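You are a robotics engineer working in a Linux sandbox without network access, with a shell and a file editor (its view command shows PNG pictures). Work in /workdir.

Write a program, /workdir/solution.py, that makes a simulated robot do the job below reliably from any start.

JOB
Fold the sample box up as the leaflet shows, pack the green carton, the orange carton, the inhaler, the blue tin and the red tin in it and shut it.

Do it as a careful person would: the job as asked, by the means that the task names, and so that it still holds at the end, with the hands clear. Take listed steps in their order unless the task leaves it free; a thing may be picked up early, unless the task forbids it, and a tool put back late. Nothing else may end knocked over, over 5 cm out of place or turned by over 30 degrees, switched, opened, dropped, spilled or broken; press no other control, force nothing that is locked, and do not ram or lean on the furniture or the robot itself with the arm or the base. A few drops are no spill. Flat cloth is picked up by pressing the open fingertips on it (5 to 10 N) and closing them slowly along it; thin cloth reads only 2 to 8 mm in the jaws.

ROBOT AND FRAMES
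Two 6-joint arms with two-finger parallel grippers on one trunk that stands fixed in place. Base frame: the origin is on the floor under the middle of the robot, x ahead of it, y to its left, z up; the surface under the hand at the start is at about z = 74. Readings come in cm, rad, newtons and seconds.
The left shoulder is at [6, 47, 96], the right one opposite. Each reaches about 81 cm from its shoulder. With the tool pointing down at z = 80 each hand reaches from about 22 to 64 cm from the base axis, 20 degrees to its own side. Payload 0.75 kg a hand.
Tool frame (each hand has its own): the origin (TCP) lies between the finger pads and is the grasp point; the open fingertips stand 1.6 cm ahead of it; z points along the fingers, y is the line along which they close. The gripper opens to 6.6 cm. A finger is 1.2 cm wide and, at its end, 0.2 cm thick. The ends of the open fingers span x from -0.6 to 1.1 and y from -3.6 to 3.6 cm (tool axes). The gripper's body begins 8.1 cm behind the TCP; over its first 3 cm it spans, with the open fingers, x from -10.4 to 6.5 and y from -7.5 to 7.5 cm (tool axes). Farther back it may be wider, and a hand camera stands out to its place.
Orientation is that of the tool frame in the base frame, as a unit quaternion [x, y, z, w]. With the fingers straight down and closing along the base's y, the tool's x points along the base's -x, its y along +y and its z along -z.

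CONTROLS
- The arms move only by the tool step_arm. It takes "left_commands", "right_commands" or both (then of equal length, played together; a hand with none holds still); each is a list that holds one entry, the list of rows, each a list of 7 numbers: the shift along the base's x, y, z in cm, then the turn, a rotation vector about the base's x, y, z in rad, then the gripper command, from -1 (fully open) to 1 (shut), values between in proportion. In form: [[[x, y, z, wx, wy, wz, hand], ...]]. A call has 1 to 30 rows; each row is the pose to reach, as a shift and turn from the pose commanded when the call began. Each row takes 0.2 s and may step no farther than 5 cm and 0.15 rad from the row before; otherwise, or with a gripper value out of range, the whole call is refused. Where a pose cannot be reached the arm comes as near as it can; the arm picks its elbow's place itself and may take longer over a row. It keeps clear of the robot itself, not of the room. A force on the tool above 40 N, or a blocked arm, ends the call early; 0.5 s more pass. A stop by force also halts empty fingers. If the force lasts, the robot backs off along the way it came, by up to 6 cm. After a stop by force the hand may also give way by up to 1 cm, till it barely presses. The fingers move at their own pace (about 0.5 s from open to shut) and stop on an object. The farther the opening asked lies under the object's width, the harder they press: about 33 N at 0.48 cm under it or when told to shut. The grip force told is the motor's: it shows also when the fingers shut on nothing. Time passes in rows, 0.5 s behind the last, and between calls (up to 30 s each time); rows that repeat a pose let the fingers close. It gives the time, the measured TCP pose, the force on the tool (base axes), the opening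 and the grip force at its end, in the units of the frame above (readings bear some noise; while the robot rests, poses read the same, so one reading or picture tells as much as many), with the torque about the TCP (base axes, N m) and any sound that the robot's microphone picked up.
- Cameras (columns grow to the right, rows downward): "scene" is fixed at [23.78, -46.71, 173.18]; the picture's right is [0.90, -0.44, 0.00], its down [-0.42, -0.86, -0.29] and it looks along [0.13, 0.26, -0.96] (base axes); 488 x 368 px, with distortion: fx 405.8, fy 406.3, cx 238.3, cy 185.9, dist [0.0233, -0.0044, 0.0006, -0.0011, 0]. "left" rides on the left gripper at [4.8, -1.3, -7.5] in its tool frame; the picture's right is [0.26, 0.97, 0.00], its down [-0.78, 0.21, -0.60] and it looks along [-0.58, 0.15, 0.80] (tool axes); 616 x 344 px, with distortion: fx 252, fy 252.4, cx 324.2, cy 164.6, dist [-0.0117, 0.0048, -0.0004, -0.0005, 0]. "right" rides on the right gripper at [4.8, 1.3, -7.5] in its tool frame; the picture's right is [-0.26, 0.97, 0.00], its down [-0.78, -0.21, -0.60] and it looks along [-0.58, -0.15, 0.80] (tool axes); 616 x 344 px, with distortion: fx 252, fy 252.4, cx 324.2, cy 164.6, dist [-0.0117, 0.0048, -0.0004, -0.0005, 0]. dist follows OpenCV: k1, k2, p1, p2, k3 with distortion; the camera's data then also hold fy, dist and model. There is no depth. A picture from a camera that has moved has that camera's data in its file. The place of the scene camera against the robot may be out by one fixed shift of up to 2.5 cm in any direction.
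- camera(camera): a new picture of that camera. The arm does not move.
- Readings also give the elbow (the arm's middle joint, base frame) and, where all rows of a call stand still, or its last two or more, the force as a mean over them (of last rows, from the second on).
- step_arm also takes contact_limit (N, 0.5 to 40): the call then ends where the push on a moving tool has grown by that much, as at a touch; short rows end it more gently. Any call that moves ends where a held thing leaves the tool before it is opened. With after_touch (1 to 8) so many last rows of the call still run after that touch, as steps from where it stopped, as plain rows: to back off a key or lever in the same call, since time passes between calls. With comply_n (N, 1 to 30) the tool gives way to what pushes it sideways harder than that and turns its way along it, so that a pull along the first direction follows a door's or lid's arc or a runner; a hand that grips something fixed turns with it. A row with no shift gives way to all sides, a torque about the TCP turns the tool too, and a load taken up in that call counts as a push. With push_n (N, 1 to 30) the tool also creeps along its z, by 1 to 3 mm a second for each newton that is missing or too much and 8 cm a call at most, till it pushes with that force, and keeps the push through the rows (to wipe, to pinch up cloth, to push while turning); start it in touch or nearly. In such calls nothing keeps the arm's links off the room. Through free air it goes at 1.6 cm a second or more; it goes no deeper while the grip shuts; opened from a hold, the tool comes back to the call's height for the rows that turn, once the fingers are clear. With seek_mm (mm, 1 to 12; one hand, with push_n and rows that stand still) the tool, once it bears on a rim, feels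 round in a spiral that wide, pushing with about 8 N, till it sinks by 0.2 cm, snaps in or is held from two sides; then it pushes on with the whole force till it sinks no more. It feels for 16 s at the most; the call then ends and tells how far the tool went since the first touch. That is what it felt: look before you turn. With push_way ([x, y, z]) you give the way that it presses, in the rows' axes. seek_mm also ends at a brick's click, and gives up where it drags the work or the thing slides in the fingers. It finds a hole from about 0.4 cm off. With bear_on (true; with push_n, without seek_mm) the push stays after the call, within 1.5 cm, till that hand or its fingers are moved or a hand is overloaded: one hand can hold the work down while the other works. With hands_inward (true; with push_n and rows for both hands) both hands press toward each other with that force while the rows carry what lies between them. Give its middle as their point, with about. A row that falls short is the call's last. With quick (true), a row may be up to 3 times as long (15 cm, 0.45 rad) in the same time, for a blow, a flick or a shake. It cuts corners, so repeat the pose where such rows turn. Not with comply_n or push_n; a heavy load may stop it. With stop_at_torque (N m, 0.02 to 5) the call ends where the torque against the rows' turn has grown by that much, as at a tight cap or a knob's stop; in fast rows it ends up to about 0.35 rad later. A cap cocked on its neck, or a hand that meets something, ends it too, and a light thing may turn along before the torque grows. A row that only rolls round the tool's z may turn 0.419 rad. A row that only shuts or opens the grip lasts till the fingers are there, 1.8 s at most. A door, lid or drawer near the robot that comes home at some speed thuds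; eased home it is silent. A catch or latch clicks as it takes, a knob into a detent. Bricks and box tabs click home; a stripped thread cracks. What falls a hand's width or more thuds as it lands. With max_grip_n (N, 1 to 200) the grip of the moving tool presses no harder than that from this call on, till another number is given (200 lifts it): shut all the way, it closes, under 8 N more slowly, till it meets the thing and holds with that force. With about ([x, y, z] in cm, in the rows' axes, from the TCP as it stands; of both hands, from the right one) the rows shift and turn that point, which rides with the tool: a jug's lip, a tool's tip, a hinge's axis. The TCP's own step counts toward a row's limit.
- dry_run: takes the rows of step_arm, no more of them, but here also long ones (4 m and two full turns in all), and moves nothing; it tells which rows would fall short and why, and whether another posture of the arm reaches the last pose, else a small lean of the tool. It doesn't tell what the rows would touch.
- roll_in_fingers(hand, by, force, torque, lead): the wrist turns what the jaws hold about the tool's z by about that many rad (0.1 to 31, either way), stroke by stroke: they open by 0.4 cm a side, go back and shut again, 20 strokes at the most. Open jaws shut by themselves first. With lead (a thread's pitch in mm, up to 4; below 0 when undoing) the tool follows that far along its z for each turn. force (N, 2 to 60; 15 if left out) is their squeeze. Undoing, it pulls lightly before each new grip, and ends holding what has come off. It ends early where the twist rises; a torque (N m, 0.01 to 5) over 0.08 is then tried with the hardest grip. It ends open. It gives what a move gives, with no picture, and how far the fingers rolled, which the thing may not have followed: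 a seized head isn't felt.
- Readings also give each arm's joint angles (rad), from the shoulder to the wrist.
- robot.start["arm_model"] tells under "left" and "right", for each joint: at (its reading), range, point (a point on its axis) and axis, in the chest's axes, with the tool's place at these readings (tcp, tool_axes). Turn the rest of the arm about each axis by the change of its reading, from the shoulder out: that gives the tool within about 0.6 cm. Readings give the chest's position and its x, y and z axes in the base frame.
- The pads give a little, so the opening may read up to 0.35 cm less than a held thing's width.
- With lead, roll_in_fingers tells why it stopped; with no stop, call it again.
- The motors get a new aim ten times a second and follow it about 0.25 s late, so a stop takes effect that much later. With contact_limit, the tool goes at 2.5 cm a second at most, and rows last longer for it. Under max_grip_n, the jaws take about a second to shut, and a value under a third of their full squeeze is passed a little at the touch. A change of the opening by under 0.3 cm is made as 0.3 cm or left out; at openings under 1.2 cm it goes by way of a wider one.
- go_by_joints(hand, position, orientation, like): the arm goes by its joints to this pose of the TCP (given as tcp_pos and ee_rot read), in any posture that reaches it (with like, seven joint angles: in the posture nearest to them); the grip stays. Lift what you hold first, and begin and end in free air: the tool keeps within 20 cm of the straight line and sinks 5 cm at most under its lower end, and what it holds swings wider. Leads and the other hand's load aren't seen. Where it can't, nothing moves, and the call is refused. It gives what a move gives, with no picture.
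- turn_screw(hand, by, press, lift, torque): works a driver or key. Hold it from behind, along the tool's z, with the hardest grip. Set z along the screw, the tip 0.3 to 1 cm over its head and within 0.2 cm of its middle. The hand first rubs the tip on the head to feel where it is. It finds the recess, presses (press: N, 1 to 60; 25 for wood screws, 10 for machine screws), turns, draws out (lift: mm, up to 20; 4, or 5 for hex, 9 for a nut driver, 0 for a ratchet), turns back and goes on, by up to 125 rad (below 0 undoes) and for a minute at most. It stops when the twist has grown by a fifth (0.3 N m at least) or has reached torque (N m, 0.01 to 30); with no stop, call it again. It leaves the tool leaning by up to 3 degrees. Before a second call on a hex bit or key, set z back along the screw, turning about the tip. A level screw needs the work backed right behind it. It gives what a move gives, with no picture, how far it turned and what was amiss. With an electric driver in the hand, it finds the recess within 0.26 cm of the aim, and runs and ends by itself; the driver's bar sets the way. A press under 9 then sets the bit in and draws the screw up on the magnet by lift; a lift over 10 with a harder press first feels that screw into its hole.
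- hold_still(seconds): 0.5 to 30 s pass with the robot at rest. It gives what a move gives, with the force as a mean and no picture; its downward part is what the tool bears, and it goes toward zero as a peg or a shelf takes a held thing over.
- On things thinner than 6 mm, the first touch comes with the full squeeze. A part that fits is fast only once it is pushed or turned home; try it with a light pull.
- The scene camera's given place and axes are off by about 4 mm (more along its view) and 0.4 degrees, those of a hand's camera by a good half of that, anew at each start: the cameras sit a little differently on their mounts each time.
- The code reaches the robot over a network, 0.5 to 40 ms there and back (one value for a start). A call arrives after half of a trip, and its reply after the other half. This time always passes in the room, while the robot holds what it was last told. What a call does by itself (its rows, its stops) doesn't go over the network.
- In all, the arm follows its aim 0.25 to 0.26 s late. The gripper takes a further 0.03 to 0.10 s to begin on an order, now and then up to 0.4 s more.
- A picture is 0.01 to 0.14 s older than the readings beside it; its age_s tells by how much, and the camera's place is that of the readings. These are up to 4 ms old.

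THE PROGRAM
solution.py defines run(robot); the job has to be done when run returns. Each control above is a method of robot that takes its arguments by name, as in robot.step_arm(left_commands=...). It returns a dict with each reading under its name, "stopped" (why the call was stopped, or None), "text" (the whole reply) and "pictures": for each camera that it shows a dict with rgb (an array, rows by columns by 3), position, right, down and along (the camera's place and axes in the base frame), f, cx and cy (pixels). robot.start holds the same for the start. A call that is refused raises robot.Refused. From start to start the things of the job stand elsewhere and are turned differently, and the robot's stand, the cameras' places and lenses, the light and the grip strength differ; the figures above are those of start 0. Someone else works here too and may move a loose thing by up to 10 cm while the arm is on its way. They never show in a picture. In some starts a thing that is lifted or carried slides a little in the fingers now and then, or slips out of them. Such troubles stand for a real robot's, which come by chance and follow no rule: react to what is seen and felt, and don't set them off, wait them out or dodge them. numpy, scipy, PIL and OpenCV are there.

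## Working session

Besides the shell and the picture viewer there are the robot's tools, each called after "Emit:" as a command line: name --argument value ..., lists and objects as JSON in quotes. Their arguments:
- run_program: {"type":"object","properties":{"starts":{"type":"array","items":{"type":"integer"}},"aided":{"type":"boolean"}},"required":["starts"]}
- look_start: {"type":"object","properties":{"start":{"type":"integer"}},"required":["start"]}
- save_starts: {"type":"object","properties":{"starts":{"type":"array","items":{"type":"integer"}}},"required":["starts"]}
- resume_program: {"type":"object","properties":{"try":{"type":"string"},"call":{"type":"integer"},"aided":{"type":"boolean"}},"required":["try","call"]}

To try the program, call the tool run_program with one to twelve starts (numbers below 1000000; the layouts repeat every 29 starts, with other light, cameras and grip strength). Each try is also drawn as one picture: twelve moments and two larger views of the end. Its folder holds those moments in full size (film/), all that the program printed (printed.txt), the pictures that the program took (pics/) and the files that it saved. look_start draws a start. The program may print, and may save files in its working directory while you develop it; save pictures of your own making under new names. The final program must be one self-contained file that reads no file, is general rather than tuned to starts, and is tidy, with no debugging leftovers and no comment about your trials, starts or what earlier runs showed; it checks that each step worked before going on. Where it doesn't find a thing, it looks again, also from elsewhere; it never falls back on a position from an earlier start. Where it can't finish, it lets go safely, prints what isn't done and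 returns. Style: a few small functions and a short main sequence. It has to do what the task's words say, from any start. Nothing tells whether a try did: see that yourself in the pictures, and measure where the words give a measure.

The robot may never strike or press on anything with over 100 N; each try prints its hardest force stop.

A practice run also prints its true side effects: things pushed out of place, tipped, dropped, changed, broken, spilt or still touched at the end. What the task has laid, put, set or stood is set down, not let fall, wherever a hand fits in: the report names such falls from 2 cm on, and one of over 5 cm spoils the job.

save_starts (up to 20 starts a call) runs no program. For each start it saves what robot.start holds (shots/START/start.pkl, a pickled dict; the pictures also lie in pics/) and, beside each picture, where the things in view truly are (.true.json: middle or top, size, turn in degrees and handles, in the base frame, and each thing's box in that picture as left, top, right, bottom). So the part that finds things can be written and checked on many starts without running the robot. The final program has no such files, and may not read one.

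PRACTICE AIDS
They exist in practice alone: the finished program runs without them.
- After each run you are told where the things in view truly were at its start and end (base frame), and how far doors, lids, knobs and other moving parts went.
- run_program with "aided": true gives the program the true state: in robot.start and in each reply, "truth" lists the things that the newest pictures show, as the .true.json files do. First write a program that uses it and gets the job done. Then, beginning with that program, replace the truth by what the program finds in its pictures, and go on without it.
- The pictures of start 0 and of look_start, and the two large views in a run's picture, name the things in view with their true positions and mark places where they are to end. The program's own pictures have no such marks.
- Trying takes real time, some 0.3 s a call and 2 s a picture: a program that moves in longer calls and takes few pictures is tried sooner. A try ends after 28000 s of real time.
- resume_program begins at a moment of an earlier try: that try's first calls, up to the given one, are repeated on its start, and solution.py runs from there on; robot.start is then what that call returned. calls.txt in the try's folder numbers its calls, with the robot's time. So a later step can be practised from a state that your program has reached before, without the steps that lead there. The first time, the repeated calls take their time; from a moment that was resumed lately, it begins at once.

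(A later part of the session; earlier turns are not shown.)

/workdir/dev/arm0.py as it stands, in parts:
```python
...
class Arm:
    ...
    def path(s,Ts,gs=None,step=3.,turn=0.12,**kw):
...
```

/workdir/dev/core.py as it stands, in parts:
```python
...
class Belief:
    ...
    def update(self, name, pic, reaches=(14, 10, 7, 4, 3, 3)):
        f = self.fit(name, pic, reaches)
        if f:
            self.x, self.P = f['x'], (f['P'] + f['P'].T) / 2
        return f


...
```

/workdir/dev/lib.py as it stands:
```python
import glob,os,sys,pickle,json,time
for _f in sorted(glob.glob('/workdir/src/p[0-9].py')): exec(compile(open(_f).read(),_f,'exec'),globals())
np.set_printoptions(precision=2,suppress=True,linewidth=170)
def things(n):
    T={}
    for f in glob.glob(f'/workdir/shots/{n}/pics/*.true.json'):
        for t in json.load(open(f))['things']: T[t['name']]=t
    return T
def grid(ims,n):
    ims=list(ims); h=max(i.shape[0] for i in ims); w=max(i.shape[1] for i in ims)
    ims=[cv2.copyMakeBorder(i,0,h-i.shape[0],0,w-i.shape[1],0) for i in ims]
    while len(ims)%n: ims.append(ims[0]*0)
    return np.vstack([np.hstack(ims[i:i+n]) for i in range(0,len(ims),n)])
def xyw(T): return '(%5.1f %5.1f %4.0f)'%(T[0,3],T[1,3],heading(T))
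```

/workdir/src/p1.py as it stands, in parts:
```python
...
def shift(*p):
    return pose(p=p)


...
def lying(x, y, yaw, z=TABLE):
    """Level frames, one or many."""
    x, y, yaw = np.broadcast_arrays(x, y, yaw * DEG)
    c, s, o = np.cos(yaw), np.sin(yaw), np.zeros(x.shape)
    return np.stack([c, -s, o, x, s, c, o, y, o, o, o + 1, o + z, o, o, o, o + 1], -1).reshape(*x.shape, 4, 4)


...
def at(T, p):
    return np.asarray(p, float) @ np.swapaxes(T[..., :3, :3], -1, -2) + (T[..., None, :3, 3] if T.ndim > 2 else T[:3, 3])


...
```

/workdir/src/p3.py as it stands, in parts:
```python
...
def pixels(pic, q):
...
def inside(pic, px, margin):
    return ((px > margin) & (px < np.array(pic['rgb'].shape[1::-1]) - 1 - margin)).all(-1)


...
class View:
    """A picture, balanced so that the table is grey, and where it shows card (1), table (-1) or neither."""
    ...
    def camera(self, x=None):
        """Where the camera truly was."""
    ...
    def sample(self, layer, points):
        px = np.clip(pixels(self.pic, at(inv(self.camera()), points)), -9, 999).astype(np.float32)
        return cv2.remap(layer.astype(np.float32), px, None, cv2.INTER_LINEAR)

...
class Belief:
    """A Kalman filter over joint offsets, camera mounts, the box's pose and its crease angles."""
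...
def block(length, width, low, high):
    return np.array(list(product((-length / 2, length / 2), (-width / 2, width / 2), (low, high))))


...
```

Emit:
run_program --starts '[0,2,6,14,19,24,25,26]' --aided true

```text
start 0: the program ran to its end; ended at 64 s after 41 calls; force stops 0; side effects: none; picture: runs/078_start0/film.png
truly, at the start (base frame, cm): sample box middle [42.4, -26.6, 74.1], turned -174.0 degrees; green carton middle [42.2, 1.0, 75.8], turned -164.0 degrees; sample box inside top [42.4, -26.8, 74.3], turned -174.0 degrees; orange carton middle [40.4, 7.4, 75.8], turned -164.0 degrees; inhaler middle [38.0, 13.8, 75.8], turned -164.0 degrees; blue tin middle [40.1, 21.5, 75.8], turned -164.0 degrees; red tin middle [33.0, 19.4, 75.8], turned -164.0 degrees; sample board middle [39.2, 11.4, 74.4], turned -164.0 degrees; sample box front wall middle [41.4, -17.1, 74.1], turned to -0.0 degrees (shut 90.0, open 0.0); sample box right front ear middle [29.8, -18.2, 74.1], turned to -0.0 degrees (shut 90.0, open 0.0); sample box wall top middle [41.1, -14.3, 74.1], turned to -0.0 degrees (shut 90.0, open 0.0); sample box inner wall middle [40.8, -11.6, 74.1], turned to 0.0 degrees (shut 90.0, open 0.0); sample box right side middle [30.8, -27.9, 74.1], turned to 0.0 degrees (shut 90.0, open 0.0); sample box left front ear middle [52.9, -15.7, 74.1], turned to -0.0 degrees (shut 90.0, open 0.0); sample box back wall middle [43.4, -36.2, 74.1], turned to -0.0 degrees (shut 90.0, open 0.0); sample box right back ear middle [31.9, -37.4, 74.1], turned to 0.0 degrees (shut 90.0, open 0.0)
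truly, at the end (base frame, cm): sample box middle [42.4, -26.6, 74.1], turned -174.0 degrees; green carton middle [42.2, 1.0, 75.8], turned -164.0 degrees; sample box inside top [42.4, -26.8, 74.3], turned -174.0 degrees; orange carton middle [40.4, 7.4, 75.8], turned -164.0 degrees; inhaler middle [38.0, 13.8, 75.8], turned -164.0 degrees; blue tin middle [40.1, 21.5, 75.8], turned -164.0 degrees; red tin middle [33.0, 19.4, 75.8], turned -164.0 degrees; sample board middle [39.2, 11.4, 74.4], turned -164.0 degrees; sample box right lid wing middle [34.0, -46.7, 74.1], turned to 0.0 degrees (shut 90.0, open 0.0); sample box lid flap middle [45.4, -53.9, 74.1], turned to 0.0 degrees (shut 90.0, open 0.0); sample box lid middle [44.4, -45.3, 74.1], turned to 0.0 degrees (shut 90.0, open 0.0); sample box right back ear middle [31.9, -37.4, 74.1], turned to 0.0 degrees (shut 90.0, open 0.0); sample box inner wall middle [40.8, -11.6, 74.1], turned to 0.0 degrees (shut 90.0, open 0.0); sample box back wall middle [43.4, -36.2, 74.1], turned to -0.0 degrees (shut 90.0, open 0.0); sample box wall top middle [41.1, -14.3, 74.1], turned to -0.0 degrees (shut 90.0, open 0.0); sample box left lid wing middle [54.9, -44.4, 74.1], turned to 0.0 degrees (shut 90.0, open 0.0)
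truly, parts that move: sample box front wall turns from 90 (shut) to 0 (open) degrees: -0 at the start, -0 to -0 on the way, -0 at the end; sample box right front ear turns from 90 (shut) to 0 (open) degrees: -0 at the start, -0 to -0 on the way, -0 at the end; sample box wall top turns from 90 (shut) to 0 (open) degrees: -0 at the start, -0 to -0 on the way, -0 at the end; sample box inner wall turns from 90 (shut) to 0 (open) degrees: 0 at the start, 0 to 0 on the way, 0 at the end; sample box right side turns from 90 (shut) to 0 (open) degrees: 0 at the start, 0 to 0 on the way, 0 at the end; sample box left front ear turns from 90 (shut) to 0 (open) degrees: -0 at the start, -0 to -0 on the way, -0 at the end; sample box back wall turns from 90 (shut) to 0 (open) degrees: -0 at the start, -0 to -0 on the way, -0 at the end; sample box right back ear turns from 90 (shut) to 0 (open) degrees: 0 at the start, 0 to 0 on the way, 0 at the end

start 2: the program ran to its end; ended at 66 s after 42 calls; force stops 0; side effects: none; picture: runs/078_start2/film.png
truly, at the start (base frame, cm): sample box middle [36.0, -31.3, 74.1], turned 177.0 degrees; green carton middle [44.7, -4.5, 75.8], turned -159.0 degrees; sample box inside top [36.0, -31.5, 74.3], turned 177.0 degrees; orange carton middle [42.4, 1.7, 75.8], turned -159.0 degrees; inhaler middle [39.6, 7.9, 75.8], turned -159.0 degrees; blue tin middle [41.1, 15.7, 75.8], turned -159.0 degrees; red tin middle [34.1, 13.1, 75.8], turned -159.0 degrees; sample board middle [40.9, 5.6, 74.4], turned -159.0 degrees; sample box inner wall middle [36.8, -16.2, 74.1], turned to 0.0 degrees (shut 90.0, open 0.0); sample box wall top middle [36.6, -18.9, 74.1], turned to -0.0 degrees (shut 90.0, open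 0.0); sample box right front ear middle [24.9, -21.0, 74.1], turned to -0.0 degrees (shut 90.0, open 0.0); sample box front wall middle [36.5, -21.7, 74.1], turned to -0.0 degrees (shut 90.0, open 0.0); sample box right side middle [24.4, -30.8, 74.1], turned to 0.0 degrees (shut 90.0, open 0.0); sample box left front ear middle [48.1, -22.1, 74.1], turned to -0.0 degrees (shut 90.0, open 0.0); sample box left side middle [47.6, -31.9, 74.1], turned to 0.0 degrees (shut 90.0, open 0.0); sample box right back ear middle [24.0, -40.3, 74.1], turned to 0.0 degrees (shut 90.0, open 0.0)
truly, at the end (base frame, cm): sample box middle [36.0, -31.3, 74.1], turned 177.0 degrees; green carton middle [44.7, -4.5, 75.8], turned -159.0 degrees; sample box inside top [36.0, -31.5, 74.3], turned 177.0 degrees; orange carton middle [42.4, 1.7, 75.8], turned -159.0 degrees; inhaler middle [39.6, 7.9, 75.8], turned -159.0 degrees; blue tin middle [41.1, 15.7, 75.8], turned -159.0 degrees; red tin middle [34.1, 13.1, 75.8], turned -159.0 degrees; sample board middle [40.9, 5.6, 74.4], turned -159.0 degrees; sample box lid flap middle [34.8, -58.7, 74.1], turned to 0.0 degrees (shut 90.0, open 0.0); sample box lid middle [35.2, -50.0, 74.1], turned to 0.0 degrees (shut 90.0, open 0.0); sample box right lid wing middle [24.6, -49.8, 74.1], turned to 0.0 degrees (shut 90.0, open 0.0); sample box left lid wing middle [45.7, -50.8, 74.1], turned to 0.0 degrees (shut 90.0, open 0.0); sample box inner wall middle [36.8, -16.2, 74.1], turned to 0.0 degrees (shut 90.0, open 0.0); sample box back wall middle [35.6, -40.9, 74.1], turned to -0.0 degrees (shut 90.0, open 0.0); sample box wall top middle [36.6, -18.9, 74.1], turned to -0.0 degrees (shut 90.0, open 0.0); sample box right back ear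 middle [24.0, -40.3, 74.1], turned to 0.0 degrees (shut 90.0, open 0.0)
truly, parts that move: sample box inner wall turns from 90 (shut) to 0 (open) degrees: 0 at the start, 0 to 0 on the way, 0 at the end; sample box wall top turns from 90 (shut) to 0 (open) degrees: -0 at the start, -0 to -0 on the way, -0 at the end; sample box right front ear turns from 90 (shut) to 0 (open) degrees: -0 at the start, -0 to -0 on the way, -0 at the end; sample box front wall turns from 90 (shut) to 0 (open) degrees: -0 at the start, -0 to -0 on the way, -0 at the end; sample box right side turns from 90 (shut) to 0 (open) degrees: 0 at the start, 0 to 0 on the way, 0 at the end; sample box left front ear turns from 90 (shut) to 0 (open) degrees: -0 at the start, -0 to -0 on the way, -0 at the end; sample box left side turns from 90 (shut) to 0 (open) degrees: 0 at the start, 0 to 0 on the way, 0 at the end; sample box right back ear turns from 90 (shut) to 0 (open) degrees: 0 at the start, 0 to 0 on the way, 0 at the end

start 6: the program ran to its end; ended at 63 s after 41 calls; force stops 0; side effects: none; picture: runs/078_start6/film.png
truly, at the start (base frame, cm): sample box middle [27.6, -22.7, 74.1], turned 174.0 degrees; green carton middle [55.3, 18.7, 75.8], turned -41.0 degrees; sample box inside top [27.6, -22.9, 74.3], turned 174.0 degrees; orange carton middle [51.0, 13.8, 75.8], turned -41.0 degrees; inhaler middle [46.8, 8.3, 75.8], turned -41.0 degrees; blue tin middle [39.2, 6.0, 75.8], turned -41.0 degrees; red tin middle [44.8, 1.1, 75.8], turned -41.0 degrees; sample board middle [48.2, 10.6, 74.4], turned -41.0 degrees; sample box front wall middle [28.6, -13.1, 74.1], turned to -0.0 degrees (shut 90.0, open 0.0); sample box wall top middle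 [28.9, -10.3, 74.1], turned to -0.0 degrees (shut 90.0, open 0.0); sample box inner wall middle [29.2, -7.6, 74.1], turned to -0.0 degrees (shut 90.0, open 0.0); sample box left front ear middle [40.1, -14.2, 74.1], turned to -0.0 degrees (shut 90.0, open 0.0); sample box left side middle [39.2, -23.9, 74.1], turned to 0.0 degrees (shut 90.0, open 0.0); sample box right front ear middle [17.1, -11.8, 74.1], turned to -0.0 degrees (shut 90.0, open 0.0); sample box right side middle [16.1, -21.5, 74.1], turned to -0.0 degrees (shut 90.0, open 0.0); sample box back wall middle [26.6, -32.3, 74.1], turned to -0.0 degrees (shut 90.0, open 0.0)
truly, at the end (base frame, cm): sample box middle [27.6, -22.7, 74.1], turned 174.0 degrees; green carton middle [55.3, 18.7, 75.8], turned -41.0 degrees; sample box inside top [27.6, -22.9, 74.3], turned 174.0 degrees; orange carton middle [51.0, 13.8, 75.8], turned -41.0 degrees; inhaler middle [46.8, 8.3, 75.8], turned -41.0 degrees; blue tin middle [39.2, 6.0, 75.8], turned -41.0 degrees; red tin middle [44.8, 1.1, 75.8], turned -41.0 degrees; sample box lid flap middle [24.8, -49.9, 74.1], turned to 0.0 degrees (shut 90.0, open 0.0); sample box left lid wing middle [36.2, -42.7, 74.1], turned to 0.0 degrees (shut 90.0, open 0.0); sample box lid middle [25.7, -41.3, 74.1], turned to -0.0 degrees (shut 90.0, open 0.0); sample board middle [48.2, 10.6, 74.4], turned -41.0 degrees; sample box inner wall middle [29.2, -7.6, 74.1], turned to -0.0 degrees (shut 90.0, open 0.0); sample box left back ear middle [38.2, -33.4, 74.1], turned to 0.0 degrees (shut 90.0, open 0.0); sample box wall top middle [28.9, -10.3, 74.1], turned to -0.0 degrees (shut 90.0, open 0.0); sample box back wall middle [26.6, -32.3, 74.1], turned to -0.0 degrees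 (shut 90.0, open 0.0); sample box right lid wing middle [15.2, -40.5, 74.1], turned to 0.0 degrees (shut 90.0, open 0.0)
truly, parts that move: sample box front wall turns from 90 (shut) to 0 (open) degrees: -0 at the start, -0 to -0 on the way, -0 at the end; sample box wall top turns from 90 (shut) to 0 (open) degrees: -0 at the start, -0 to -0 on the way, -0 at the end; sample box inner wall turns from 90 (shut) to 0 (open) degrees: -0 at the start, -0 to -0 on the way, -0 at the end; sample box left front ear turns from 90 (shut) to 0 (open) degrees: -0 at the start, -0 to -0 on the way, -0 at the end; sample box left side turns from 90 (shut) to 0 (open) degrees: 0 at the start, 0 to 0 on the way, 0 at the end; sample box right front ear turns from 90 (shut) to 0 (open) degrees: -0 at the start, -0 to -0 on the way, -0 at the end; sample box right side turns from 90 (shut) to 0 (open) degrees: -0 at the start, -0 to -0 on the way, -0 at the end; sample box back wall turns from 90 (shut) to 0 (open) degrees: -0 at the start, -0 to -0 on the way, -0 at the end

start 14: the program ran to its end; ended at 64 s after 41 calls; force stops 0; side effects: none; picture: runs/078_start14/film.png
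truly, at the start (base frame, cm): sample box middle [27.2, -24.1, 74.1], turned 171.0 degrees; green carton middle [54.6, 20.3, 75.8], turned -65.0 degrees; sample box inside top [27.2, -24.2, 74.3], turned 171.0 degrees; orange carton middle [48.6, 17.6, 75.8], turned -65.0 degrees; inhaler middle [42.6, 14.4, 75.8], turned -65.0 degrees; blue tin middle [34.7, 15.3, 75.8], turned -65.0 degrees; red tin middle [37.8, 8.6, 75.8], turned -65.0 degrees; sample box inner wall middle [29.7, -9.1, 74.1], turned to 0.0 degrees (shut 90.0, open 0.0); sample box wall top middle [29.2, -11.8, 74.1], turned to -0.0 degrees (shut 90.0, open 0.0); sample box front wall middle [28.8, -14.6, 74.1], turned to -0.0 degrees (shut 90.0, open 0.0); sample box left front ear middle [40.3, -16.3, 74.1], turned to -0.0 degrees (shut 90.0, open 0.0); sample board middle [44.8, 15.8, 74.4], turned -65.0 degrees; sample box left side middle [38.7, -25.9, 74.1], turned to 0.0 degrees (shut 90.0, open 0.0); sample box leaflet middle [58.8, -31.2, 87.3], turned -81.0 degrees; sample box back wall middle [25.7, -33.6, 74.1], turned to -0.0 degrees (shut 90.0, open 0.0); sample box left back ear middle [37.2, -35.4, 74.1], turned to 0.0 degrees (shut 90.0, open 0.0)
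truly, at the end (base frame, cm): sample box middle [27.2, -24.1, 74.1], turned 171.0 degrees; green carton middle [54.6, 20.3, 75.8], turned -65.0 degrees; sample box inside top [27.2, -24.2, 74.3], turned 171.0 degrees; orange carton middle [48.6, 17.6, 75.8], turned -65.0 degrees; inhaler middle [42.6, 14.4, 75.8], turned -65.0 degrees; blue tin middle [34.7, 15.3, 75.8], turned -65.0 degrees; red tin middle [37.8, 8.6, 75.8], turned -65.0 degrees; sample board middle [44.8, 15.8, 74.4], turned -65.0 degrees; sample box left lid wing middle [34.6, -44.5, 74.1], turned to 0.0 degrees (shut 90.0, open 0.0); sample box lid flap middle [22.9, -51.1, 74.1], turned to 0.0 degrees (shut 90.0, open 0.0); sample box lid middle [24.2, -42.5, 74.1], turned to 0.0 degrees (shut 90.0, open 0.0); sample box inner wall middle [29.7, -9.1, 74.1], turned to 0.0 degrees (shut 90.0, open 0.0); sample box left back ear middle [37.2, -35.4, 74.1], turned to 0.0 degrees (shut 90.0, open 0.0); sample box wall top middle [29.2, -11.8, 74.1], turned to -0.0 degrees (shut 90.0, open 0.0); sample box back wall middle [25.7, -33.6, 74.1], turned to -0.0 degrees (shut 90.0, open 0.0); sample box front wall middle [28.8, -14.6, 74.1], turned to -0.0 degrees (shut 90.0, open 0.0)
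truly, parts that move: sample box inner wall turns from 90 (shut) to 0 (open) degrees: 0 at the start, 0 to 0 on the way, 0 at the end; sample box wall top turns from 90 (shut) to 0 (open) degrees: -0 at the start, -0 to -0 on the way, -0 at the end; sample box front wall turns from 90 (shut) to 0 (open) degrees: -0 at the start, -0 to -0 on the way, -0 at the end; sample box left front ear turns from 90 (shut) to 0 (open) degrees: -0 at the start, -0 to -0 on the way, -0 at the end; sample box left side turns from 90 (shut) to 0 (open) degrees: 0 at the start, 0 to 0 on the way, 0 at the end; sample box back wall turns from 90 (shut) to 0 (open) degrees: -0 at the start, -0 to -0 on the way, -0 at the end; sample box left back ear turns from 90 (shut) to 0 (open) degrees: 0 at the start, 0 to 0 on the way, 0 at the end; sample box left lid wing turns from 90 (shut) to 0 (open) degrees: 0 at the start, 0 to 0 on the way, 0 at the end

start 19: the program ran to its end; ended at 65 s after 41 calls; force stops 0; side effects: none; picture: runs/078_start19/film.png
truly, at the start (base frame, cm): sample box middle [38.9, -23.6, 74.1], turned -160.0 degrees; green carton middle [49.4, 21.5, 75.8], turned -3.0 degrees; sample box inside top [39.0, -23.7, 74.3], turned -160.0 degrees; orange carton middle [49.0, 14.9, 75.8], turned -3.0 degrees; inhaler middle [49.1, 8.1, 75.8], turned -3.0 degrees; blue tin middle [44.6, 1.5, 75.8], turned -3.0 degrees; red tin middle [52.0, 1.1, 75.8], turned -3.0 degrees; sample box front wall middle [35.6, -14.5, 74.1], turned to -0.0 degrees (shut 90.0, open 0.0); sample box wall top middle [34.6, -11.9, 74.1], turned to -0.0 degrees (shut 90.0, open 0.0); sample box inner wall middle [33.7, -9.4, 74.1], turned to 0.0 degrees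 (shut 90.0, open 0.0); sample box right front ear middle [24.6, -18.4, 74.1], turned to -0.0 degrees (shut 90.0, open 0.0); sample box right side middle [28.0, -27.6, 74.1], turned to 0.0 degrees (shut 90.0, open 0.0); sample box left front ear middle [46.4, -10.4, 74.1], turned to -0.0 degrees (shut 90.0, open 0.0); sample board middle [48.8, 10.7, 74.4], turned -3.0 degrees; sample box left side middle [49.8, -19.6, 74.1], turned to 0.0 degrees (shut 90.0, open 0.0); sample box back wall middle [42.2, -32.6, 74.1], turned to -0.0 degrees (shut 90.0, open 0.0)
truly, at the end (base frame, cm): sample box middle [38.9, -23.6, 74.1], turned -160.0 degrees; green carton middle [49.4, 21.5, 75.8], turned -3.0 degrees; sample box inside top [39.0, -23.7, 74.3], turned -160.0 degrees; orange carton middle [49.0, 14.9, 75.8], turned -3.0 degrees; inhaler middle [49.1, 8.1, 75.8], turned -3.0 degrees; blue tin middle [44.6, 1.5, 75.8], turned -3.0 degrees; red tin middle [52.0, 1.1, 75.8], turned -3.0 degrees; sample box right lid wing middle [35.6, -45.1, 74.1], turned to 0.0 degrees (shut 90.0, open 0.0); sample board middle [48.8, 10.7, 74.4], turned -3.0 degrees; sample box lid flap middle [48.4, -49.3, 74.1], turned to 0.0 degrees (shut 90.0, open 0.0); sample box lid middle [45.4, -41.1, 74.1], turned to 0.0 degrees (shut 90.0, open 0.0); sample box right back ear middle [31.3, -36.6, 74.1], turned to 0.0 degrees (shut 90.0, open 0.0); sample box inner wall middle [33.7, -9.4, 74.1], turned to 0.0 degrees (shut 90.0, open 0.0); sample box wall top middle [34.6, -11.9, 74.1], turned to -0.0 degrees (shut 90.0, open 0.0); sample box back wall middle [42.2, -32.6, 74.1], turned to -0.0 degrees (shut 90.0, open 0.0); sample box front wall middle [35.6, -14.5, 74.1], turned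 to -0.0 degrees (shut 90.0, open 0.0)
truly, parts that move: sample box front wall turns from 90 (shut) to 0 (open) degrees: -0 at the start, -0 to -0 on the way, -0 at the end; sample box wall top turns from 90 (shut) to 0 (open) degrees: -0 at the start, -0 to -0 on the way, -0 at the end; sample box inner wall turns from 90 (shut) to 0 (open) degrees: 0 at the start, 0 to 0 on the way, 0 at the end; sample box right front ear turns from 90 (shut) to 0 (open) degrees: -0 at the start, -0 to -0 on the way, -0 at the end; sample box right side turns from 90 (shut) to 0 (open) degrees: 0 at the start, 0 to 0 on the way, 0 at the end; sample box left front ear turns from 90 (shut) to 0 (open) degrees: -0 at the start, -0 to -0 on the way, -0 at the end; sample box left side turns from 90 (shut) to 0 (open) degrees: 0 at the start, 0 to 0 on the way, 0 at the end; sample box back wall turns from 90 (shut) to 0 (open) degrees: -0 at the start, -0 to -0 on the way, -0 at the end

start 24: the program ran to its end; ended at 75 s after 43 calls; force stops 0; side effects: none; picture: runs/078_start24/film.png
truly, at the start (base frame, cm): sample box middle [39.3, -24.9, 74.1], turned 171.0 degrees; green carton middle [55.2, 4.1, 75.8], turned 158.0 degrees; sample box inside top [39.3, -25.1, 74.3], turned 171.0 degrees; orange carton middle [57.6, 10.2, 75.8], turned 158.0 degrees; inhaler middle [59.7, 16.7, 75.8], turned 158.0 degrees; blue tin middle [66.1, 21.5, 75.8], turned 158.0 degrees; red tin middle [59.3, 24.2, 75.8], turned 158.0 degrees; sample box right front ear middle [29.5, -13.4, 74.1], turned to -0.0 degrees (shut 90.0, open 0.0); sample box front wall middle [40.9, -15.4, 74.1], turned to -0.0 degrees (shut 90.0, open 0.0); sample box right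 side middle [27.8, -23.0, 74.1], turned to 0.0 degrees (shut 90.0, open 0.0); sample box wall top middle [41.3, -12.6, 74.1], turned to -0.0 degrees (shut 90.0, open 0.0); sample box inner wall middle [41.8, -9.9, 74.1], turned to -0.0 degrees (shut 90.0, open 0.0); sample box right back ear middle [26.3, -32.4, 74.1], turned to 0.0 degrees (shut 90.0, open 0.0); sample box back wall middle [37.7, -34.4, 74.1], turned to -0.0 degrees (shut 90.0, open 0.0); sample box left front ear middle [52.4, -17.2, 74.1], turned to -0.0 degrees (shut 90.0, open 0.0); sample box left side middle [50.8, -26.8, 74.1], turned to 0.0 degrees (shut 90.0, open 0.0)
truly, at the end (base frame, cm): sample box middle [39.3, -24.9, 74.1], turned 171.0 degrees; green carton middle [55.2, 4.1, 75.8], turned 158.0 degrees; sample box inside top [39.3, -25.1, 74.3], turned 171.0 degrees; orange carton middle [57.6, 10.2, 75.8], turned 158.0 degrees; inhaler middle [59.7, 16.7, 75.8], turned 158.0 degrees; blue tin middle [66.1, 21.5, 75.8], turned 158.0 degrees; red tin middle [59.3, 24.2, 75.8], turned 158.0 degrees; sample box lid flap middle [34.8, -51.9, 74.1], turned to 0.0 degrees (shut 90.0, open 0.0); sample box lid middle [36.2, -43.4, 74.1], turned to -0.0 degrees (shut 90.0, open 0.0); sample box right lid wing middle [25.8, -41.9, 74.1], turned to 0.0 degrees (shut 90.0, open 0.0); sample box left lid wing middle [46.6, -45.4, 74.1], turned to 0.0 degrees (shut 90.0, open 0.0); sample box back wall middle [37.7, -34.4, 74.1], turned to -0.0 degrees (shut 90.0, open 0.0); sample box inner wall middle [41.8, -9.9, 74.1], turned to -0.0 degrees (shut 90.0, open 0.0); sample box right front ear middle [29.5, -13.4, 74.1], turned to -0.0 degrees (shut 90.0, open 0.0); sample box right back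 ear middle [26.3, -32.4, 74.1], turned to 0.0 degrees (shut 90.0, open 0.0); sample box wall top middle [41.3, -12.6, 74.1], turned to -0.0 degrees (shut 90.0, open 0.0)
truly, parts that move: sample box right front ear turns from 90 (shut) to 0 (open) degrees: -0 at the start, -0 to -0 on the way, -0 at the end; sample box front wall turns from 90 (shut) to 0 (open) degrees: -0 at the start, -0 to -0 on the way, -0 at the end; sample box right side turns from 90 (shut) to 0 (open) degrees: 0 at the start, 0 to 0 on the way, 0 at the end; sample box wall top turns from 90 (shut) to 0 (open) degrees: -0 at the start, -0 to -0 on the way, -0 at the end; sample box inner wall turns from 90 (shut) to 0 (open) degrees: -0 at the start, -0 to -0 on the way, -0 at the end; sample box right back ear turns from 90 (shut) to 0 (open) degrees: 0 at the start, 0 to 0 on the way, 0 at the end; sample box back wall turns from 90 (shut) to 0 (open) degrees: -0 at the start, -0 to -0 on the way, -0 at the end; sample box left front ear turns from 90 (shut) to 0 (open) degrees: -0 at the start, -0 to -0 on the way, -0 at the end

start 25: the program ran to its end; ended at 68 s after 41 calls; force stops 0; side effects: none; picture: runs/078_start25/film.png
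truly, at the start (base frame, cm): sample box middle [38.7, -10.5, 74.1], turned -158.0 degrees; green carton middle [65.2, 16.2, 75.8], turned -91.0 degrees; sample box inside top [38.8, -10.7, 74.3], turned -158.0 degrees; orange carton middle [58.6, 16.4, 75.8], turned -91.0 degrees; inhaler middle [51.8, 16.1, 75.8], turned -91.0 degrees; blue tin middle [45.1, 20.3, 75.8], turned -91.0 degrees; red tin middle [44.9, 12.9, 75.8], turned -91.0 degrees; sample box right side middle [28.0, -14.9, 74.1], turned to 0.0 degrees (shut 90.0, open 0.0); sample board middle [54.4, 16.5, 74.4], turned -91.0 degrees; sample box front wall middle [35.2, -1.6, 74.1], turned to -0.0 degrees (shut 90.0, open 0.0); sample box right front ear middle [24.3, -5.8, 74.1], turned to -0.0 degrees (shut 90.0, open 0.0); sample box wall top middle [34.1, 1.0, 74.1], turned to -0.0 degrees (shut 90.0, open 0.0); sample box back wall middle [42.3, -19.5, 74.1], turned to -0.0 degrees (shut 90.0, open 0.0); sample box right back ear middle [31.6, -23.7, 74.1], turned to 0.0 degrees (shut 90.0, open 0.0); sample box inner wall middle [33.1, 3.5, 74.1], turned to 0.0 degrees (shut 90.0, open 0.0); sample box left side middle [49.5, -6.2, 74.1], turned to 0.0 degrees (shut 90.0, open 0.0)
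truly, at the end (base frame, cm): sample box middle [38.7, -10.5, 74.1], turned -158.0 degrees; green carton middle [65.2, 16.2, 75.8], turned -91.0 degrees; sample box inside top [38.8, -10.7, 74.3], turned -158.0 degrees; orange carton middle [58.6, 16.4, 75.8], turned -91.0 degrees; inhaler middle [51.8, 16.1, 75.8], turned -91.0 degrees; blue tin middle [45.1, 20.3, 75.8], turned -91.0 degrees; red tin middle [44.9, 12.9, 75.8], turned -91.0 degrees; sample box right lid wing middle [36.1, -32.1, 74.1], turned to 0.0 degrees (shut 90.0, open 0.0); sample box lid flap middle [49.0, -35.9, 74.1], turned to 0.0 degrees (shut 90.0, open 0.0); sample box right back ear middle [31.6, -23.7, 74.1], turned to 0.0 degrees (shut 90.0, open 0.0); sample box lid middle [45.7, -27.9, 74.1], turned to 0.0 degrees (shut 90.0, open 0.0); sample box inner wall middle [33.1, 3.5, 74.1], turned to 0.0 degrees (shut 90.0, open 0.0); sample box wall top middle [34.1, 1.0, 74.1], turned to -0.0 degrees (shut 90.0, open 0.0); sample box back wall middle [42.3, -19.5, 74.1], turned to -0.0 degrees (shut 90.0, open 0.0); sample board middle [54.4, 16.5, 74.4], turned -91.0 degrees; sample box front wall middle [35.2, -1.6, 74.1], turned to -0.0 degrees (shut 90.0, open 0.0)
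truly, parts that move: sample box right side turns from 90 (shut) to 0 (open) degrees: 0 at the start, 0 to 0 on the way, 0 at the end; sample box front wall turns from 90 (shut) to 0 (open) degrees: -0 at the start, -0 to -0 on the way, -0 at the end; sample box right front ear turns from 90 (shut) to 0 (open) degrees: -0 at the start, -0 to -0 on the way, -0 at the end; sample box wall top turns from 90 (shut) to 0 (open) degrees: -0 at the start, -0 to -0 on the way, -0 at the end; sample box back wall turns from 90 (shut) to 0 (open) degrees: -0 at the start, -0 to -0 on the way, -0 at the end; sample box right back ear turns from 90 (shut) to 0 (open) degrees: 0 at the start, 0 to 0 on the way, 0 at the end; sample box inner wall turns from 90 (shut) to 0 (open) degrees: 0 at the start, 0 to 0 on the way, 0 at the end; sample box left side turns from 90 (shut) to 0 (open) degrees: 0 at the start, 0 to 0 on the way, 0 at the end

start 26: the program ran to its end; ended at 77 s after 43 calls; force stops 0; side effects: none; picture: runs/078_start26/film.png
truly, at the start (base frame, cm): sample box middle [43.6, -22.3, 74.1], turned -169.0 degrees; green carton middle [48.7, 21.5, 75.8], turned -7.0 degrees; sample box inside top [43.7, -22.4, 74.3], turned -169.0 degrees; orange carton middle [47.9, 15.0, 75.8], turned -7.0 degrees; inhaler middle [47.5, 8.2, 75.8], turned -7.0 degrees; blue tin middle [42.5, 2.0, 75.8], turned -7.0 degrees; red tin middle [49.8, 1.0, 75.8], turned -7.0 degrees; sample board middle [47.3, 10.8, 74.4], turned -7.0 degrees; sample box right side middle [32.2, -24.4, 74.1], turned to 0.0 degrees (shut 90.0, open 0.0); sample box right front ear middle [30.4, -14.8, 74.1], turned to -0.0 degrees (shut 90.0, open 0.0); sample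 box front wall middle [41.9, -12.8, 74.1], turned to -0.0 degrees (shut 90.0, open 0.0); sample box wall top middle [41.3, -10.1, 74.1], turned to -0.0 degrees (shut 90.0, open 0.0); sample box inner wall middle [40.8, -7.4, 74.1], turned to 0.0 degrees (shut 90.0, open 0.0); sample box right back ear middle [34.0, -33.8, 74.1], turned to 0.0 degrees (shut 90.0, open 0.0); sample box back wall middle [45.4, -31.7, 74.1], turned to -0.0 degrees (shut 90.0, open 0.0); sample box left side middle [55.1, -20.1, 74.1], turned to 0.0 degrees (shut 90.0, open 0.0)
truly, at the end (base frame, cm): sample box middle [43.6, -22.3, 74.1], turned -169.0 degrees; green carton middle [48.7, 21.5, 75.8], turned -7.0 degrees; sample box inside top [43.7, -22.4, 74.3], turned -169.0 degrees; orange carton middle [47.9, 15.0, 75.8], turned -7.0 degrees; inhaler middle [47.5, 8.2, 75.8], turned -7.0 degrees; blue tin middle [42.5, 2.0, 75.8], turned -7.0 degrees; red tin middle [49.8, 1.0, 75.8], turned -7.0 degrees; sample box right lid wing middle [36.8, -42.9, 74.1], turned to 0.0 degrees (shut 90.0, open 0.0); sample board middle [47.3, 10.8, 74.4], turned -7.0 degrees; sample box lid flap middle [48.7, -49.2, 74.1], turned to 0.0 degrees (shut 90.0, open 0.0); sample box lid middle [47.1, -40.7, 74.1], turned to 0.0 degrees (shut 90.0, open 0.0); sample box right back ear middle [34.0, -33.8, 74.1], turned to 0.0 degrees (shut 90.0, open 0.0); sample box inner wall middle [40.8, -7.4, 74.1], turned to 0.0 degrees (shut 90.0, open 0.0); sample box back wall middle [45.4, -31.7, 74.1], turned to -0.0 degrees (shut 90.0, open 0.0); sample box wall top middle [41.3, -10.1, 74.1], turned to -0.0 degrees (shut 90.0, open 0.0); sample box right front ear middle [30.4, -14.8, 74.1], turned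 to -0.0 degrees (shut 90.0, open 0.0)
truly, parts that move: sample box right side turns from 90 (shut) to 0 (open) degrees: 0 at the start, 0 to 0 on the way, 0 at the end; sample box right front ear turns from 90 (shut) to 0 (open) degrees: -0 at the start, -0 to -0 on the way, -0 at the end; sample box front wall turns from 90 (shut) to 0 (open) degrees: -0 at the start, -0 to -0 on the way, -0 at the end; sample box wall top turns from 90 (shut) to 0 (open) degrees: -0 at the start, -0 to -0 on the way, -0 at the end; sample box inner wall turns from 90 (shut) to 0 (open) degrees: 0 at the start, 0 to 0 on the way, 0 at the end; sample box right back ear turns from 90 (shut) to 0 (open) degrees: 0 at the start, 0 to 0 on the way, 0 at the end; sample box back wall turns from 90 (shut) to 0 (open) degrees: -0 at the start, -0 to -0 on the way, -0 at the end; sample box left side turns from 90 (shut) to 0 (open) degrees: 0 at the start, 0 to 0 on the way, 0 at the end
```

```bash
cd /workdir; tail -n 5 runs/078_*/log.txt | cut -c1-230; awk '{print $1,$4,$NF}' /tmp/mem.log | awk 'NR%4==1' | head -12 | tr '\n' ';'
```

```text
==> runs/078_start0/log.txt <==
== find the things 0
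look 59.4 (42.9 -26.8 6.0) off (0.4 -0.2 -0.4) | 0.6s
leaflet (69.0 -25.8 13.6) board (39.5 11.0 17.0) edge 0 calib [-0.01  0.13 -0.39 -0.2  -0.53 -1.58] [ 0.4   0.17 -0.06 -0.83 -1.58  0.75]
DONE 59
cpu 9 mem 245

==> runs/078_start14/log.txt <==
== find the things 0
look 59.6 (26.9 -24.6 -9.7) off (-0.2 -0.5 -0.6) | 0.6s
leaflet (49.2 -33.6 8.6) board (44.5 15.5 117.0) edge 0 calib [ 1.07 -0.12  0.33 -5.27  0.8  -2.38] [ 0.13  0.14 -0.1   0.62 -0.63  1.62]
DONE 60
cpu 9 mem 244

==> runs/078_start19/log.txt <==
== find the things 0
look 61.1 (38.6 -23.7 19.8) off (-0.3 0.1 -0.6) | 0.6s
leaflet (66.8 -19.6 -13.0) board (48.5 10.5 175.0) edge 0 calib [-1.92 -0.24  0.16  4.17  1.37 -2.42] [ 1.4   0.19 -0.38 -2.91 -0.48  0.64]
DONE 61
cpu 9 mem 243

==> runs/078_start2/log.txt <==
== find the things 0
look 61.5 (36.8 -31.2 -2.8) off (0.8 0.1 0.1) | 0.6s
leaflet (65.5 -33.7 -14.6) board (41.5 5.5 22.0) edge 0 calib [-1.56  0.09 -0.44  4.01 -1.66 -1.06] [-1.63 -0.45  0.55  3.97 -1.47  1.61]
DONE 62
cpu 9 mem 244

==> runs/078_start24/log.txt <==
== find the things 0
look 70.7 (38.7 -25.0 -9.7) off (-0.5 -0.2 -0.5) | 0.6s
leaflet (65.7 -28.4 5.4) board (59.0 12.5 152.0) edge 0 calib [ 0.35 -0.03  0.   -1.22  1.86 -1.48] [ 1.28  0.59 -0.68 -3.5   1.82 -0.38]
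DONE 71
cpu 9 mem 244

==> runs/078_start25/log.txt <==
== find the things 0
look 63.0 (38.6 -10.8 21.5) off (-0.2 -0.2 -0.2) | 0.6s
leaflet (71.4 -18.1 -13.4) board (54.5 16.0 85.0) edge 0 calib [ 0.6   0.34 -0.48 -3.07  1.76 -0.03] [ 0.63  0.32 -0.01 -1.03 -1.37  3.22]
DONE 63
cpu 9 mem 244

==> runs/078_start26/log.txt <==
== find the things 0
look 72.9 (43.0 -22.7 10.2) off (-0.6 -0.3 -0.8) | 0.6s
leaflet (68.7 -23.3 13.4) board (47.5 10.0 166.0) edge 0 calib [-0.2  -0.26  0.52 -1.26  1.79  2.64] [ 0.57 -0.16 -0.12  0.46 -0.13 -1.65]
DONE 73
cpu 9 mem 244

==> runs/078_start6/log.txt <==
== find the things 0
look 59.0 (28.2 -22.9 -6.2) off (0.6 -0.2 -0.4) | 0.6s
leaflet (56.7 -33.7 5.0) board (49.2 9.5 135.0) edge 0 calib [ 0.29  0.04 -0.18 -2.   -0.65 -0.57] [-0.02  0.18  0.05  0.27 -2.81  0.67]
DONE 59
cpu 9 mem 244
15:09:00 309 1;15:09:20 288 1;15:09:41 286 1;15:10:01 276 1;15:10:21 229 1;15:10:41 580 9;15:11:01 626 9;15:11:21 705 9;15:11:41 752 9;15:12:01 1059 17;15:12:21 1236 17;15:12:41 1358 17;
```

```bash
cd /workdir; for d in runs/078_*; do echo $d $(stat -c %y $d/pics/* | sort | sed -n '1p;$p' | cut -c12-19) $(stat -c %y $d/log.txt $d/film.png| cut -c12-19); done; awk '{print $1,$4,$NF}' /tmp/mem.log | awk 'NR%3==1' | sed -n 6,26p | tr '\n' ';'
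cat >> dev/lib.py <<'E'
def records(run):
    d=glob.glob('/workdir/runs/%s'%run)[0]; out=[]
    with open(d+'/looks.pkl','rb') as f:
        try:
            while True: out.append(pickle.load(f))
        except EOFError: pass
    return out
def calls(run):
    d=glob.glob('/workdir/runs/%s'%run)[0]; out=[]
    with open(d+'/calls.pkl','rb') as f:
        try:
            while True: out.append(pickle.load(f))
        except EOFError: pass
    return out
def belief_of(st):
    import copy; b=Belief(); b.__dict__.update(copy.deepcopy(st['belief'])); return b
def views_of(rec,b):
    return [View(n,dict(p,rgb=cv2.imdecode(p['png'],1)),b) for n,p in rec['pics']]
def bgr(v,label=''):
    im=np.ascontiguousarray(v.pic['rgb'][:,:,::-1]); cv2.putText(im,label,(4,16),0,0.55,(255,0,255),2); return im
E
cat > dev/v1.py <<'E'
import sys; sys.path.insert(0,'/workdir/dev')
from lib import *
r=records(sys.argv[1])[0]; b=belief_of(r['after']); V=views_of(r,b)
cv2.imwrite('a.png',cv2.resize(grid([bgr(v,str(k)) for k,v in enumerate(V)],5),None,fx=0.55,fy=0.55,interpolation=cv2.INTER_AREA))
E
python dev/v1.py 078_start24
```

```text
runs/078_start0 00:00:00 00:00:00 15:14:18 00:00:00
runs/078_start14 00:00:00 00:00:00 15:12:59 00:00:00
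runs/078_start19 00:00:00 00:00:00 15:14:33 00:00:00
runs/078_start2 00:00:00 00:00:00 15:13:05 00:00:00
runs/078_start24 00:00:00 00:00:00 15:13:25 00:00:00
runs/078_start25 00:00:00 00:00:00 15:13:09 00:00:00
runs/078_start26 00:00:00 00:00:00 15:14:41 00:00:00
runs/078_start6 00:00:00 00:00:00 15:14:13 00:00:00
15:10:16 230 1;15:10:31 484 9;15:10:46 602 9;15:11:01 626 9;15:11:16 674 9;15:11:31 733 9;15:11:46 783 11;15:12:01 1059 17;15:12:16 1206 17;15:12:31 1319 17;15:12:47 1375 17;15:13:02 1294 16;15:13:17 1049 13;15:13:32 911 10;15:13:47 950 9;15:14:02 996 9;15:14:17 862 8;15:14:32 739 6;15:14:47 379 3;15:15:02 352 1;15:15:17 352 1;
```

View /workdir/a.png

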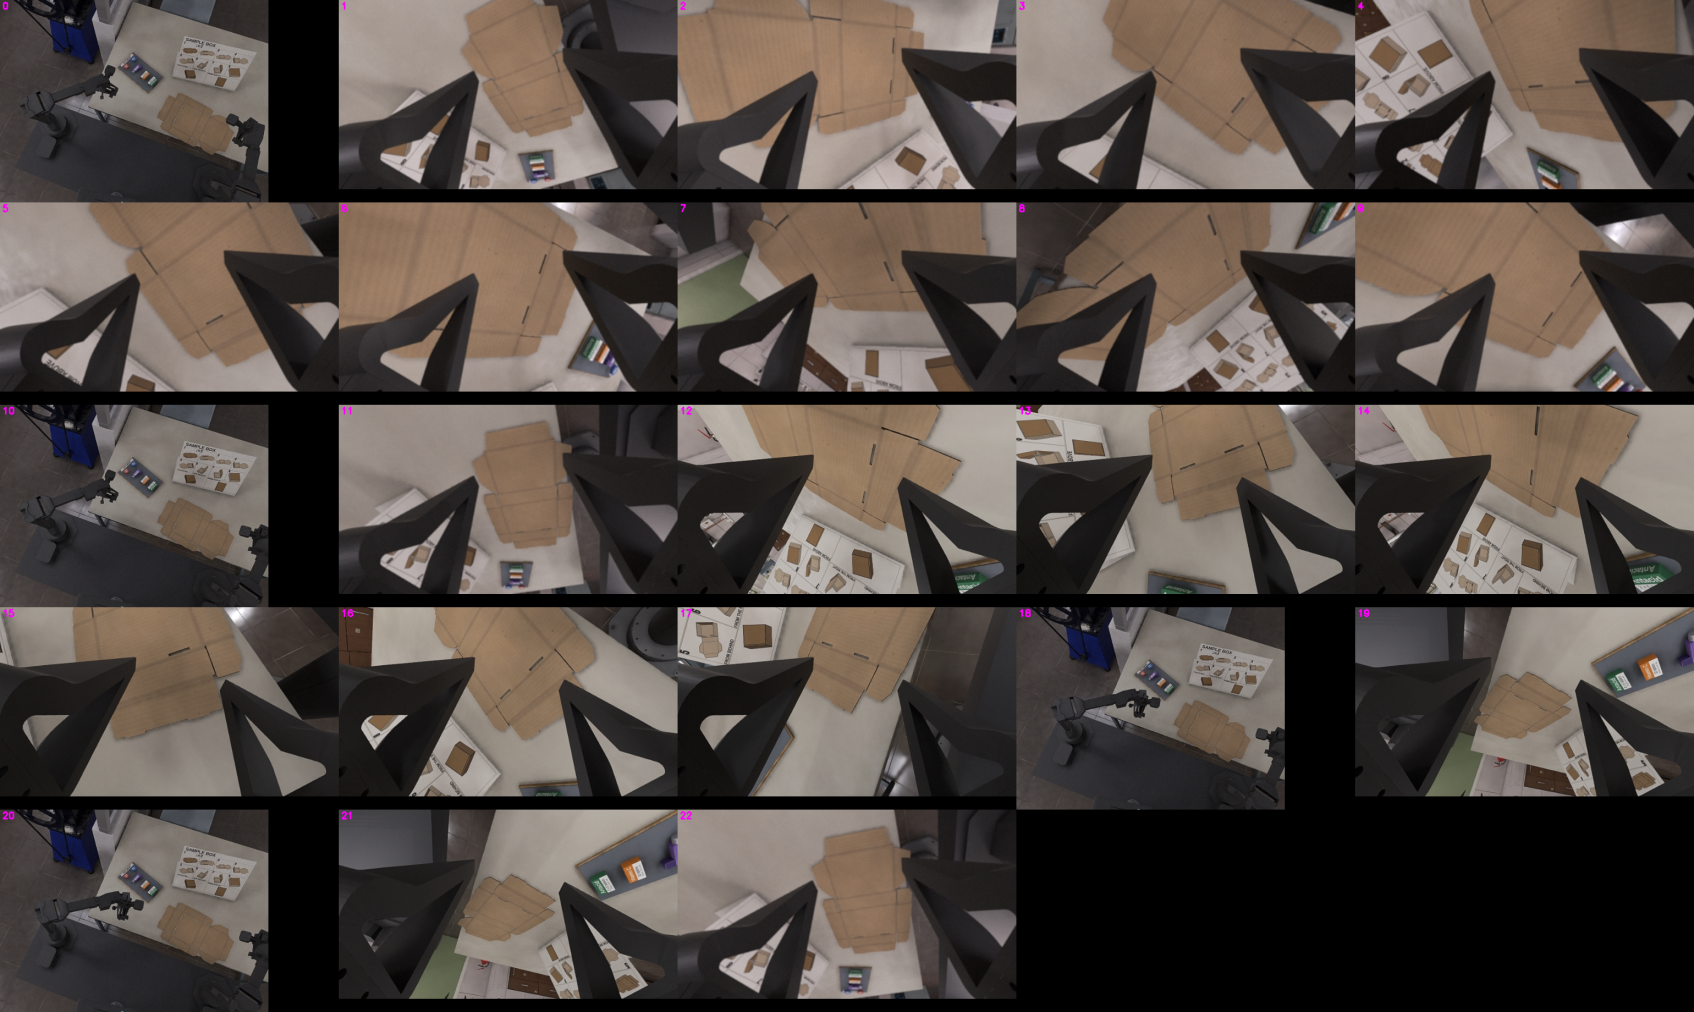

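```bash
cd /workdir; cat > dev/v2.py <<'E'
import sys; sys.path.insert(0,'/workdir/dev')
from lib import *
ims=[]
for n in (0,2,6,14,19,24,25,26):
    r=records('078_start%d'%n)[0]; b=belief_of(r['after']); V=views_of(r,b); T=r['after']['truth']
    G=lying(*T['green carton']['centre'][:2],T['green carton']['yaw'])@shift(0,-10.8,0)
    sc=[]
    for v in V:
        P=at(G,[(x,y,2) for x in (-4,0,4) for y in (-10,-3,4,10)]); q=at(inv(v.camera()),P); px=pixels(v.pic,q); ok=inside(v.pic,px,2)&(q[:,2]>0)
        i=px[ok].astype(int); sc.append(((v.light if 0 else v.rgb.max(2))[i[:,1],i[:,0]]>0.33).sum()*v.pic['f']/norm(q,axis=1).mean())
    k=int(np.argmax(sc)); ims.append(bgr(V[k],'%d:%d'%(n,k)))
cv2.imwrite('a.png',grid(ims[:6],3))
E
python dev/v2.py
```

```text
(no output)
```

View /workdir/a.png

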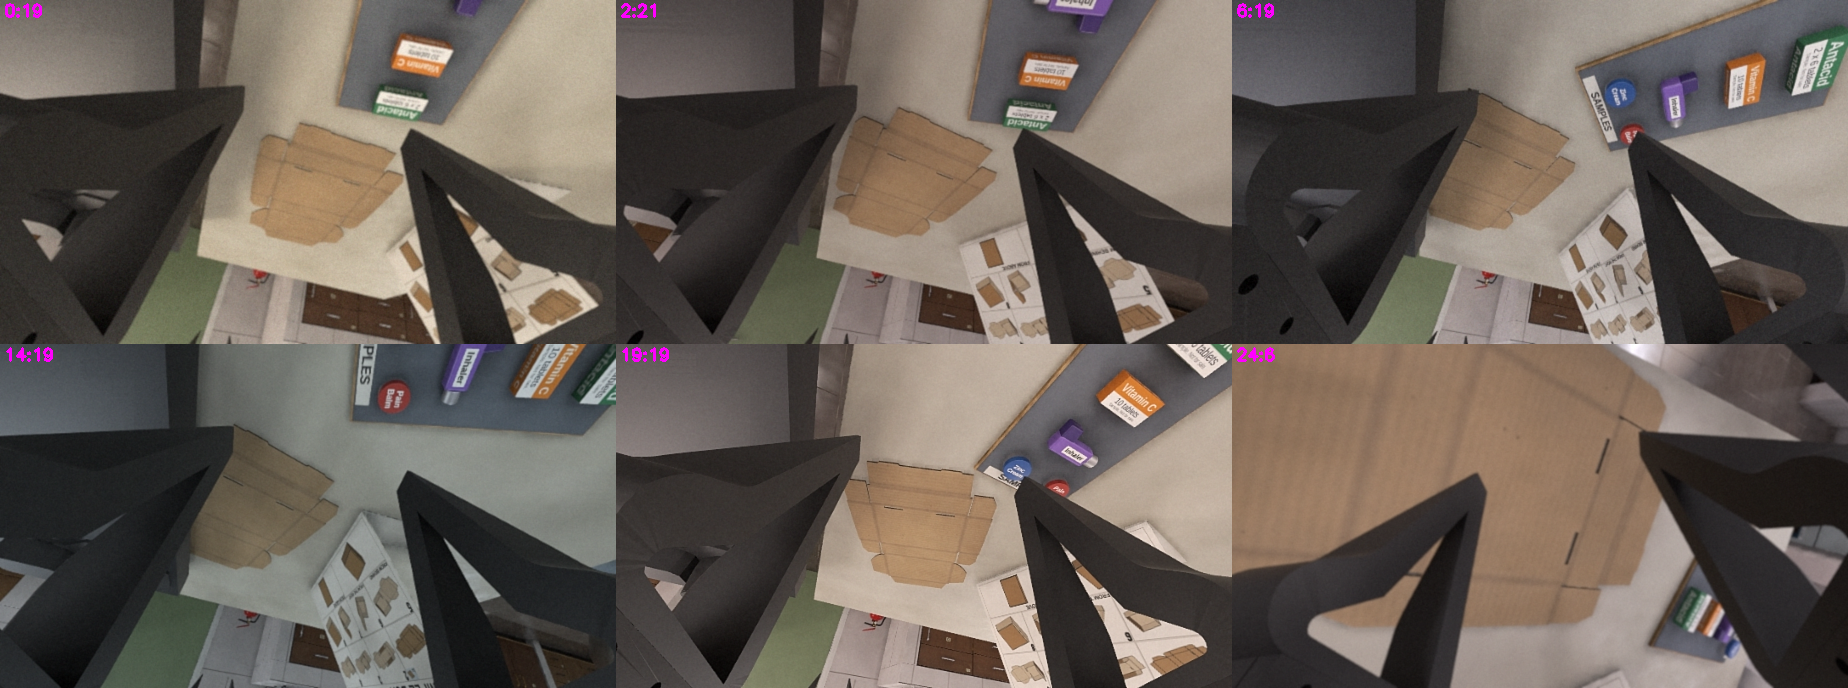

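```bash
cd /workdir; cat > dev/v3.py <<'E'
import sys; sys.path.insert(0,'/workdir/dev')
from lib import *
ims=[]
for n,ks in ((6,(19,)),(14,(19,0)),(19,(19,)),(25,(19,)),(26,(19,18))):
    r=records('078_start%d'%n)[0]; b=belief_of(r['after']); V=views_of(r,b); T=r['after']['truth']
    G=lying(*T['green carton']['centre'][:2],T['green carton']['yaw'])@shift(0,-10.8,0)
    for k in ks:
        v=V[k]; xs,ys=np.meshgrid(np.arange(-9,9,1/14),np.arange(15,-15,-1/14))
        im=v.sample(v.rgb,at(G,np.stack([xs,ys,0*xs+2.7],-1)))
        im=np.ascontiguousarray(np.clip(im[:,:,::-1]*230,0,255).astype(np.uint8))
        for nm in ('green carton','orange carton','inhaler','blue tin','red tin'):
            t=T[nm]; P=at(inv(G)@lying(*t['centre'][:2],t['yaw']),block(*t['size'][:2],0,0)[[0,2,6,4]])
            cv2.polylines(im,[np.c_[(P[:,0]+9)*14,(15-P[:,1])*14].round().astype(np.int32)],True,(0,255,255),1)
        ims.append(im)
cv2.imwrite('a.png',grid(ims,7))
E
python dev/v3.py; python - <<'E'
import json,glob
S=set()
for f in glob.glob('/workdir/shots/*/pics/*.true.json'):
    for t in json.load(open(f))['things']:
        if not t['name'].startswith('sample box '): S.add((t['name'],tuple(t['size']),tuple(t.keys())))
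for s in sorted(S): print(s)
E
```

```text
('blue tin', (3.8, 3.8, 1.8), ('name', 'centre', 'size', 'yaw', 'tilt', 'foot_top_z'))
('blue tin', (3.8, 3.8, 1.8), ('name', 'centre', 'size', 'yaw', 'tilt', 'foot_top_z', 'box'))
('green carton', (6.2, 3.6, 1.8), ('name', 'centre', 'size', 'yaw', 'tilt', 'foot_top_z'))
('green carton', (6.2, 3.6, 1.8), ('name', 'centre', 'size', 'yaw', 'tilt', 'foot_top_z', 'box'))
('inhaler', (7.1, 4.0, 1.9), ('name', 'centre', 'size', 'yaw', 'tilt', 'foot_top_z'))
('inhaler', (7.1, 4.0, 1.9), ('name', 'centre', 'size', 'yaw', 'tilt', 'foot_top_z', 'box'))
('orange carton', (5.6, 3.2, 1.8), ('name', 'centre', 'size', 'yaw', 'tilt', 'foot_top_z'))
('orange carton', (5.6, 3.2, 1.8), ('name', 'centre', 'size', 'yaw', 'tilt', 'foot_top_z', 'box'))
('red tin', (3.4, 3.4, 1.8), ('name', 'centre', 'size', 'yaw', 'tilt', 'foot_top_z'))
('red tin', (3.4, 3.4, 1.8), ('name', 'centre', 'size', 'yaw', 'tilt', 'foot_top_z', 'box'))
('sample board', (16.0, 28.0, 0.9), ('name', 'centre', 'size', 'yaw', 'tilt', 'foot_top_z', 'box'))
('sample box', (18.3, 14.3, 0.3), ('name', 'centre', 'size', 'yaw', 'tilt', 'foot_top_z'))
('sample box', (18.3, 14.3, 0.3), ('name', 'centre', 'size', 'yaw', 'tilt', 'foot_top_z', 'box'))
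```

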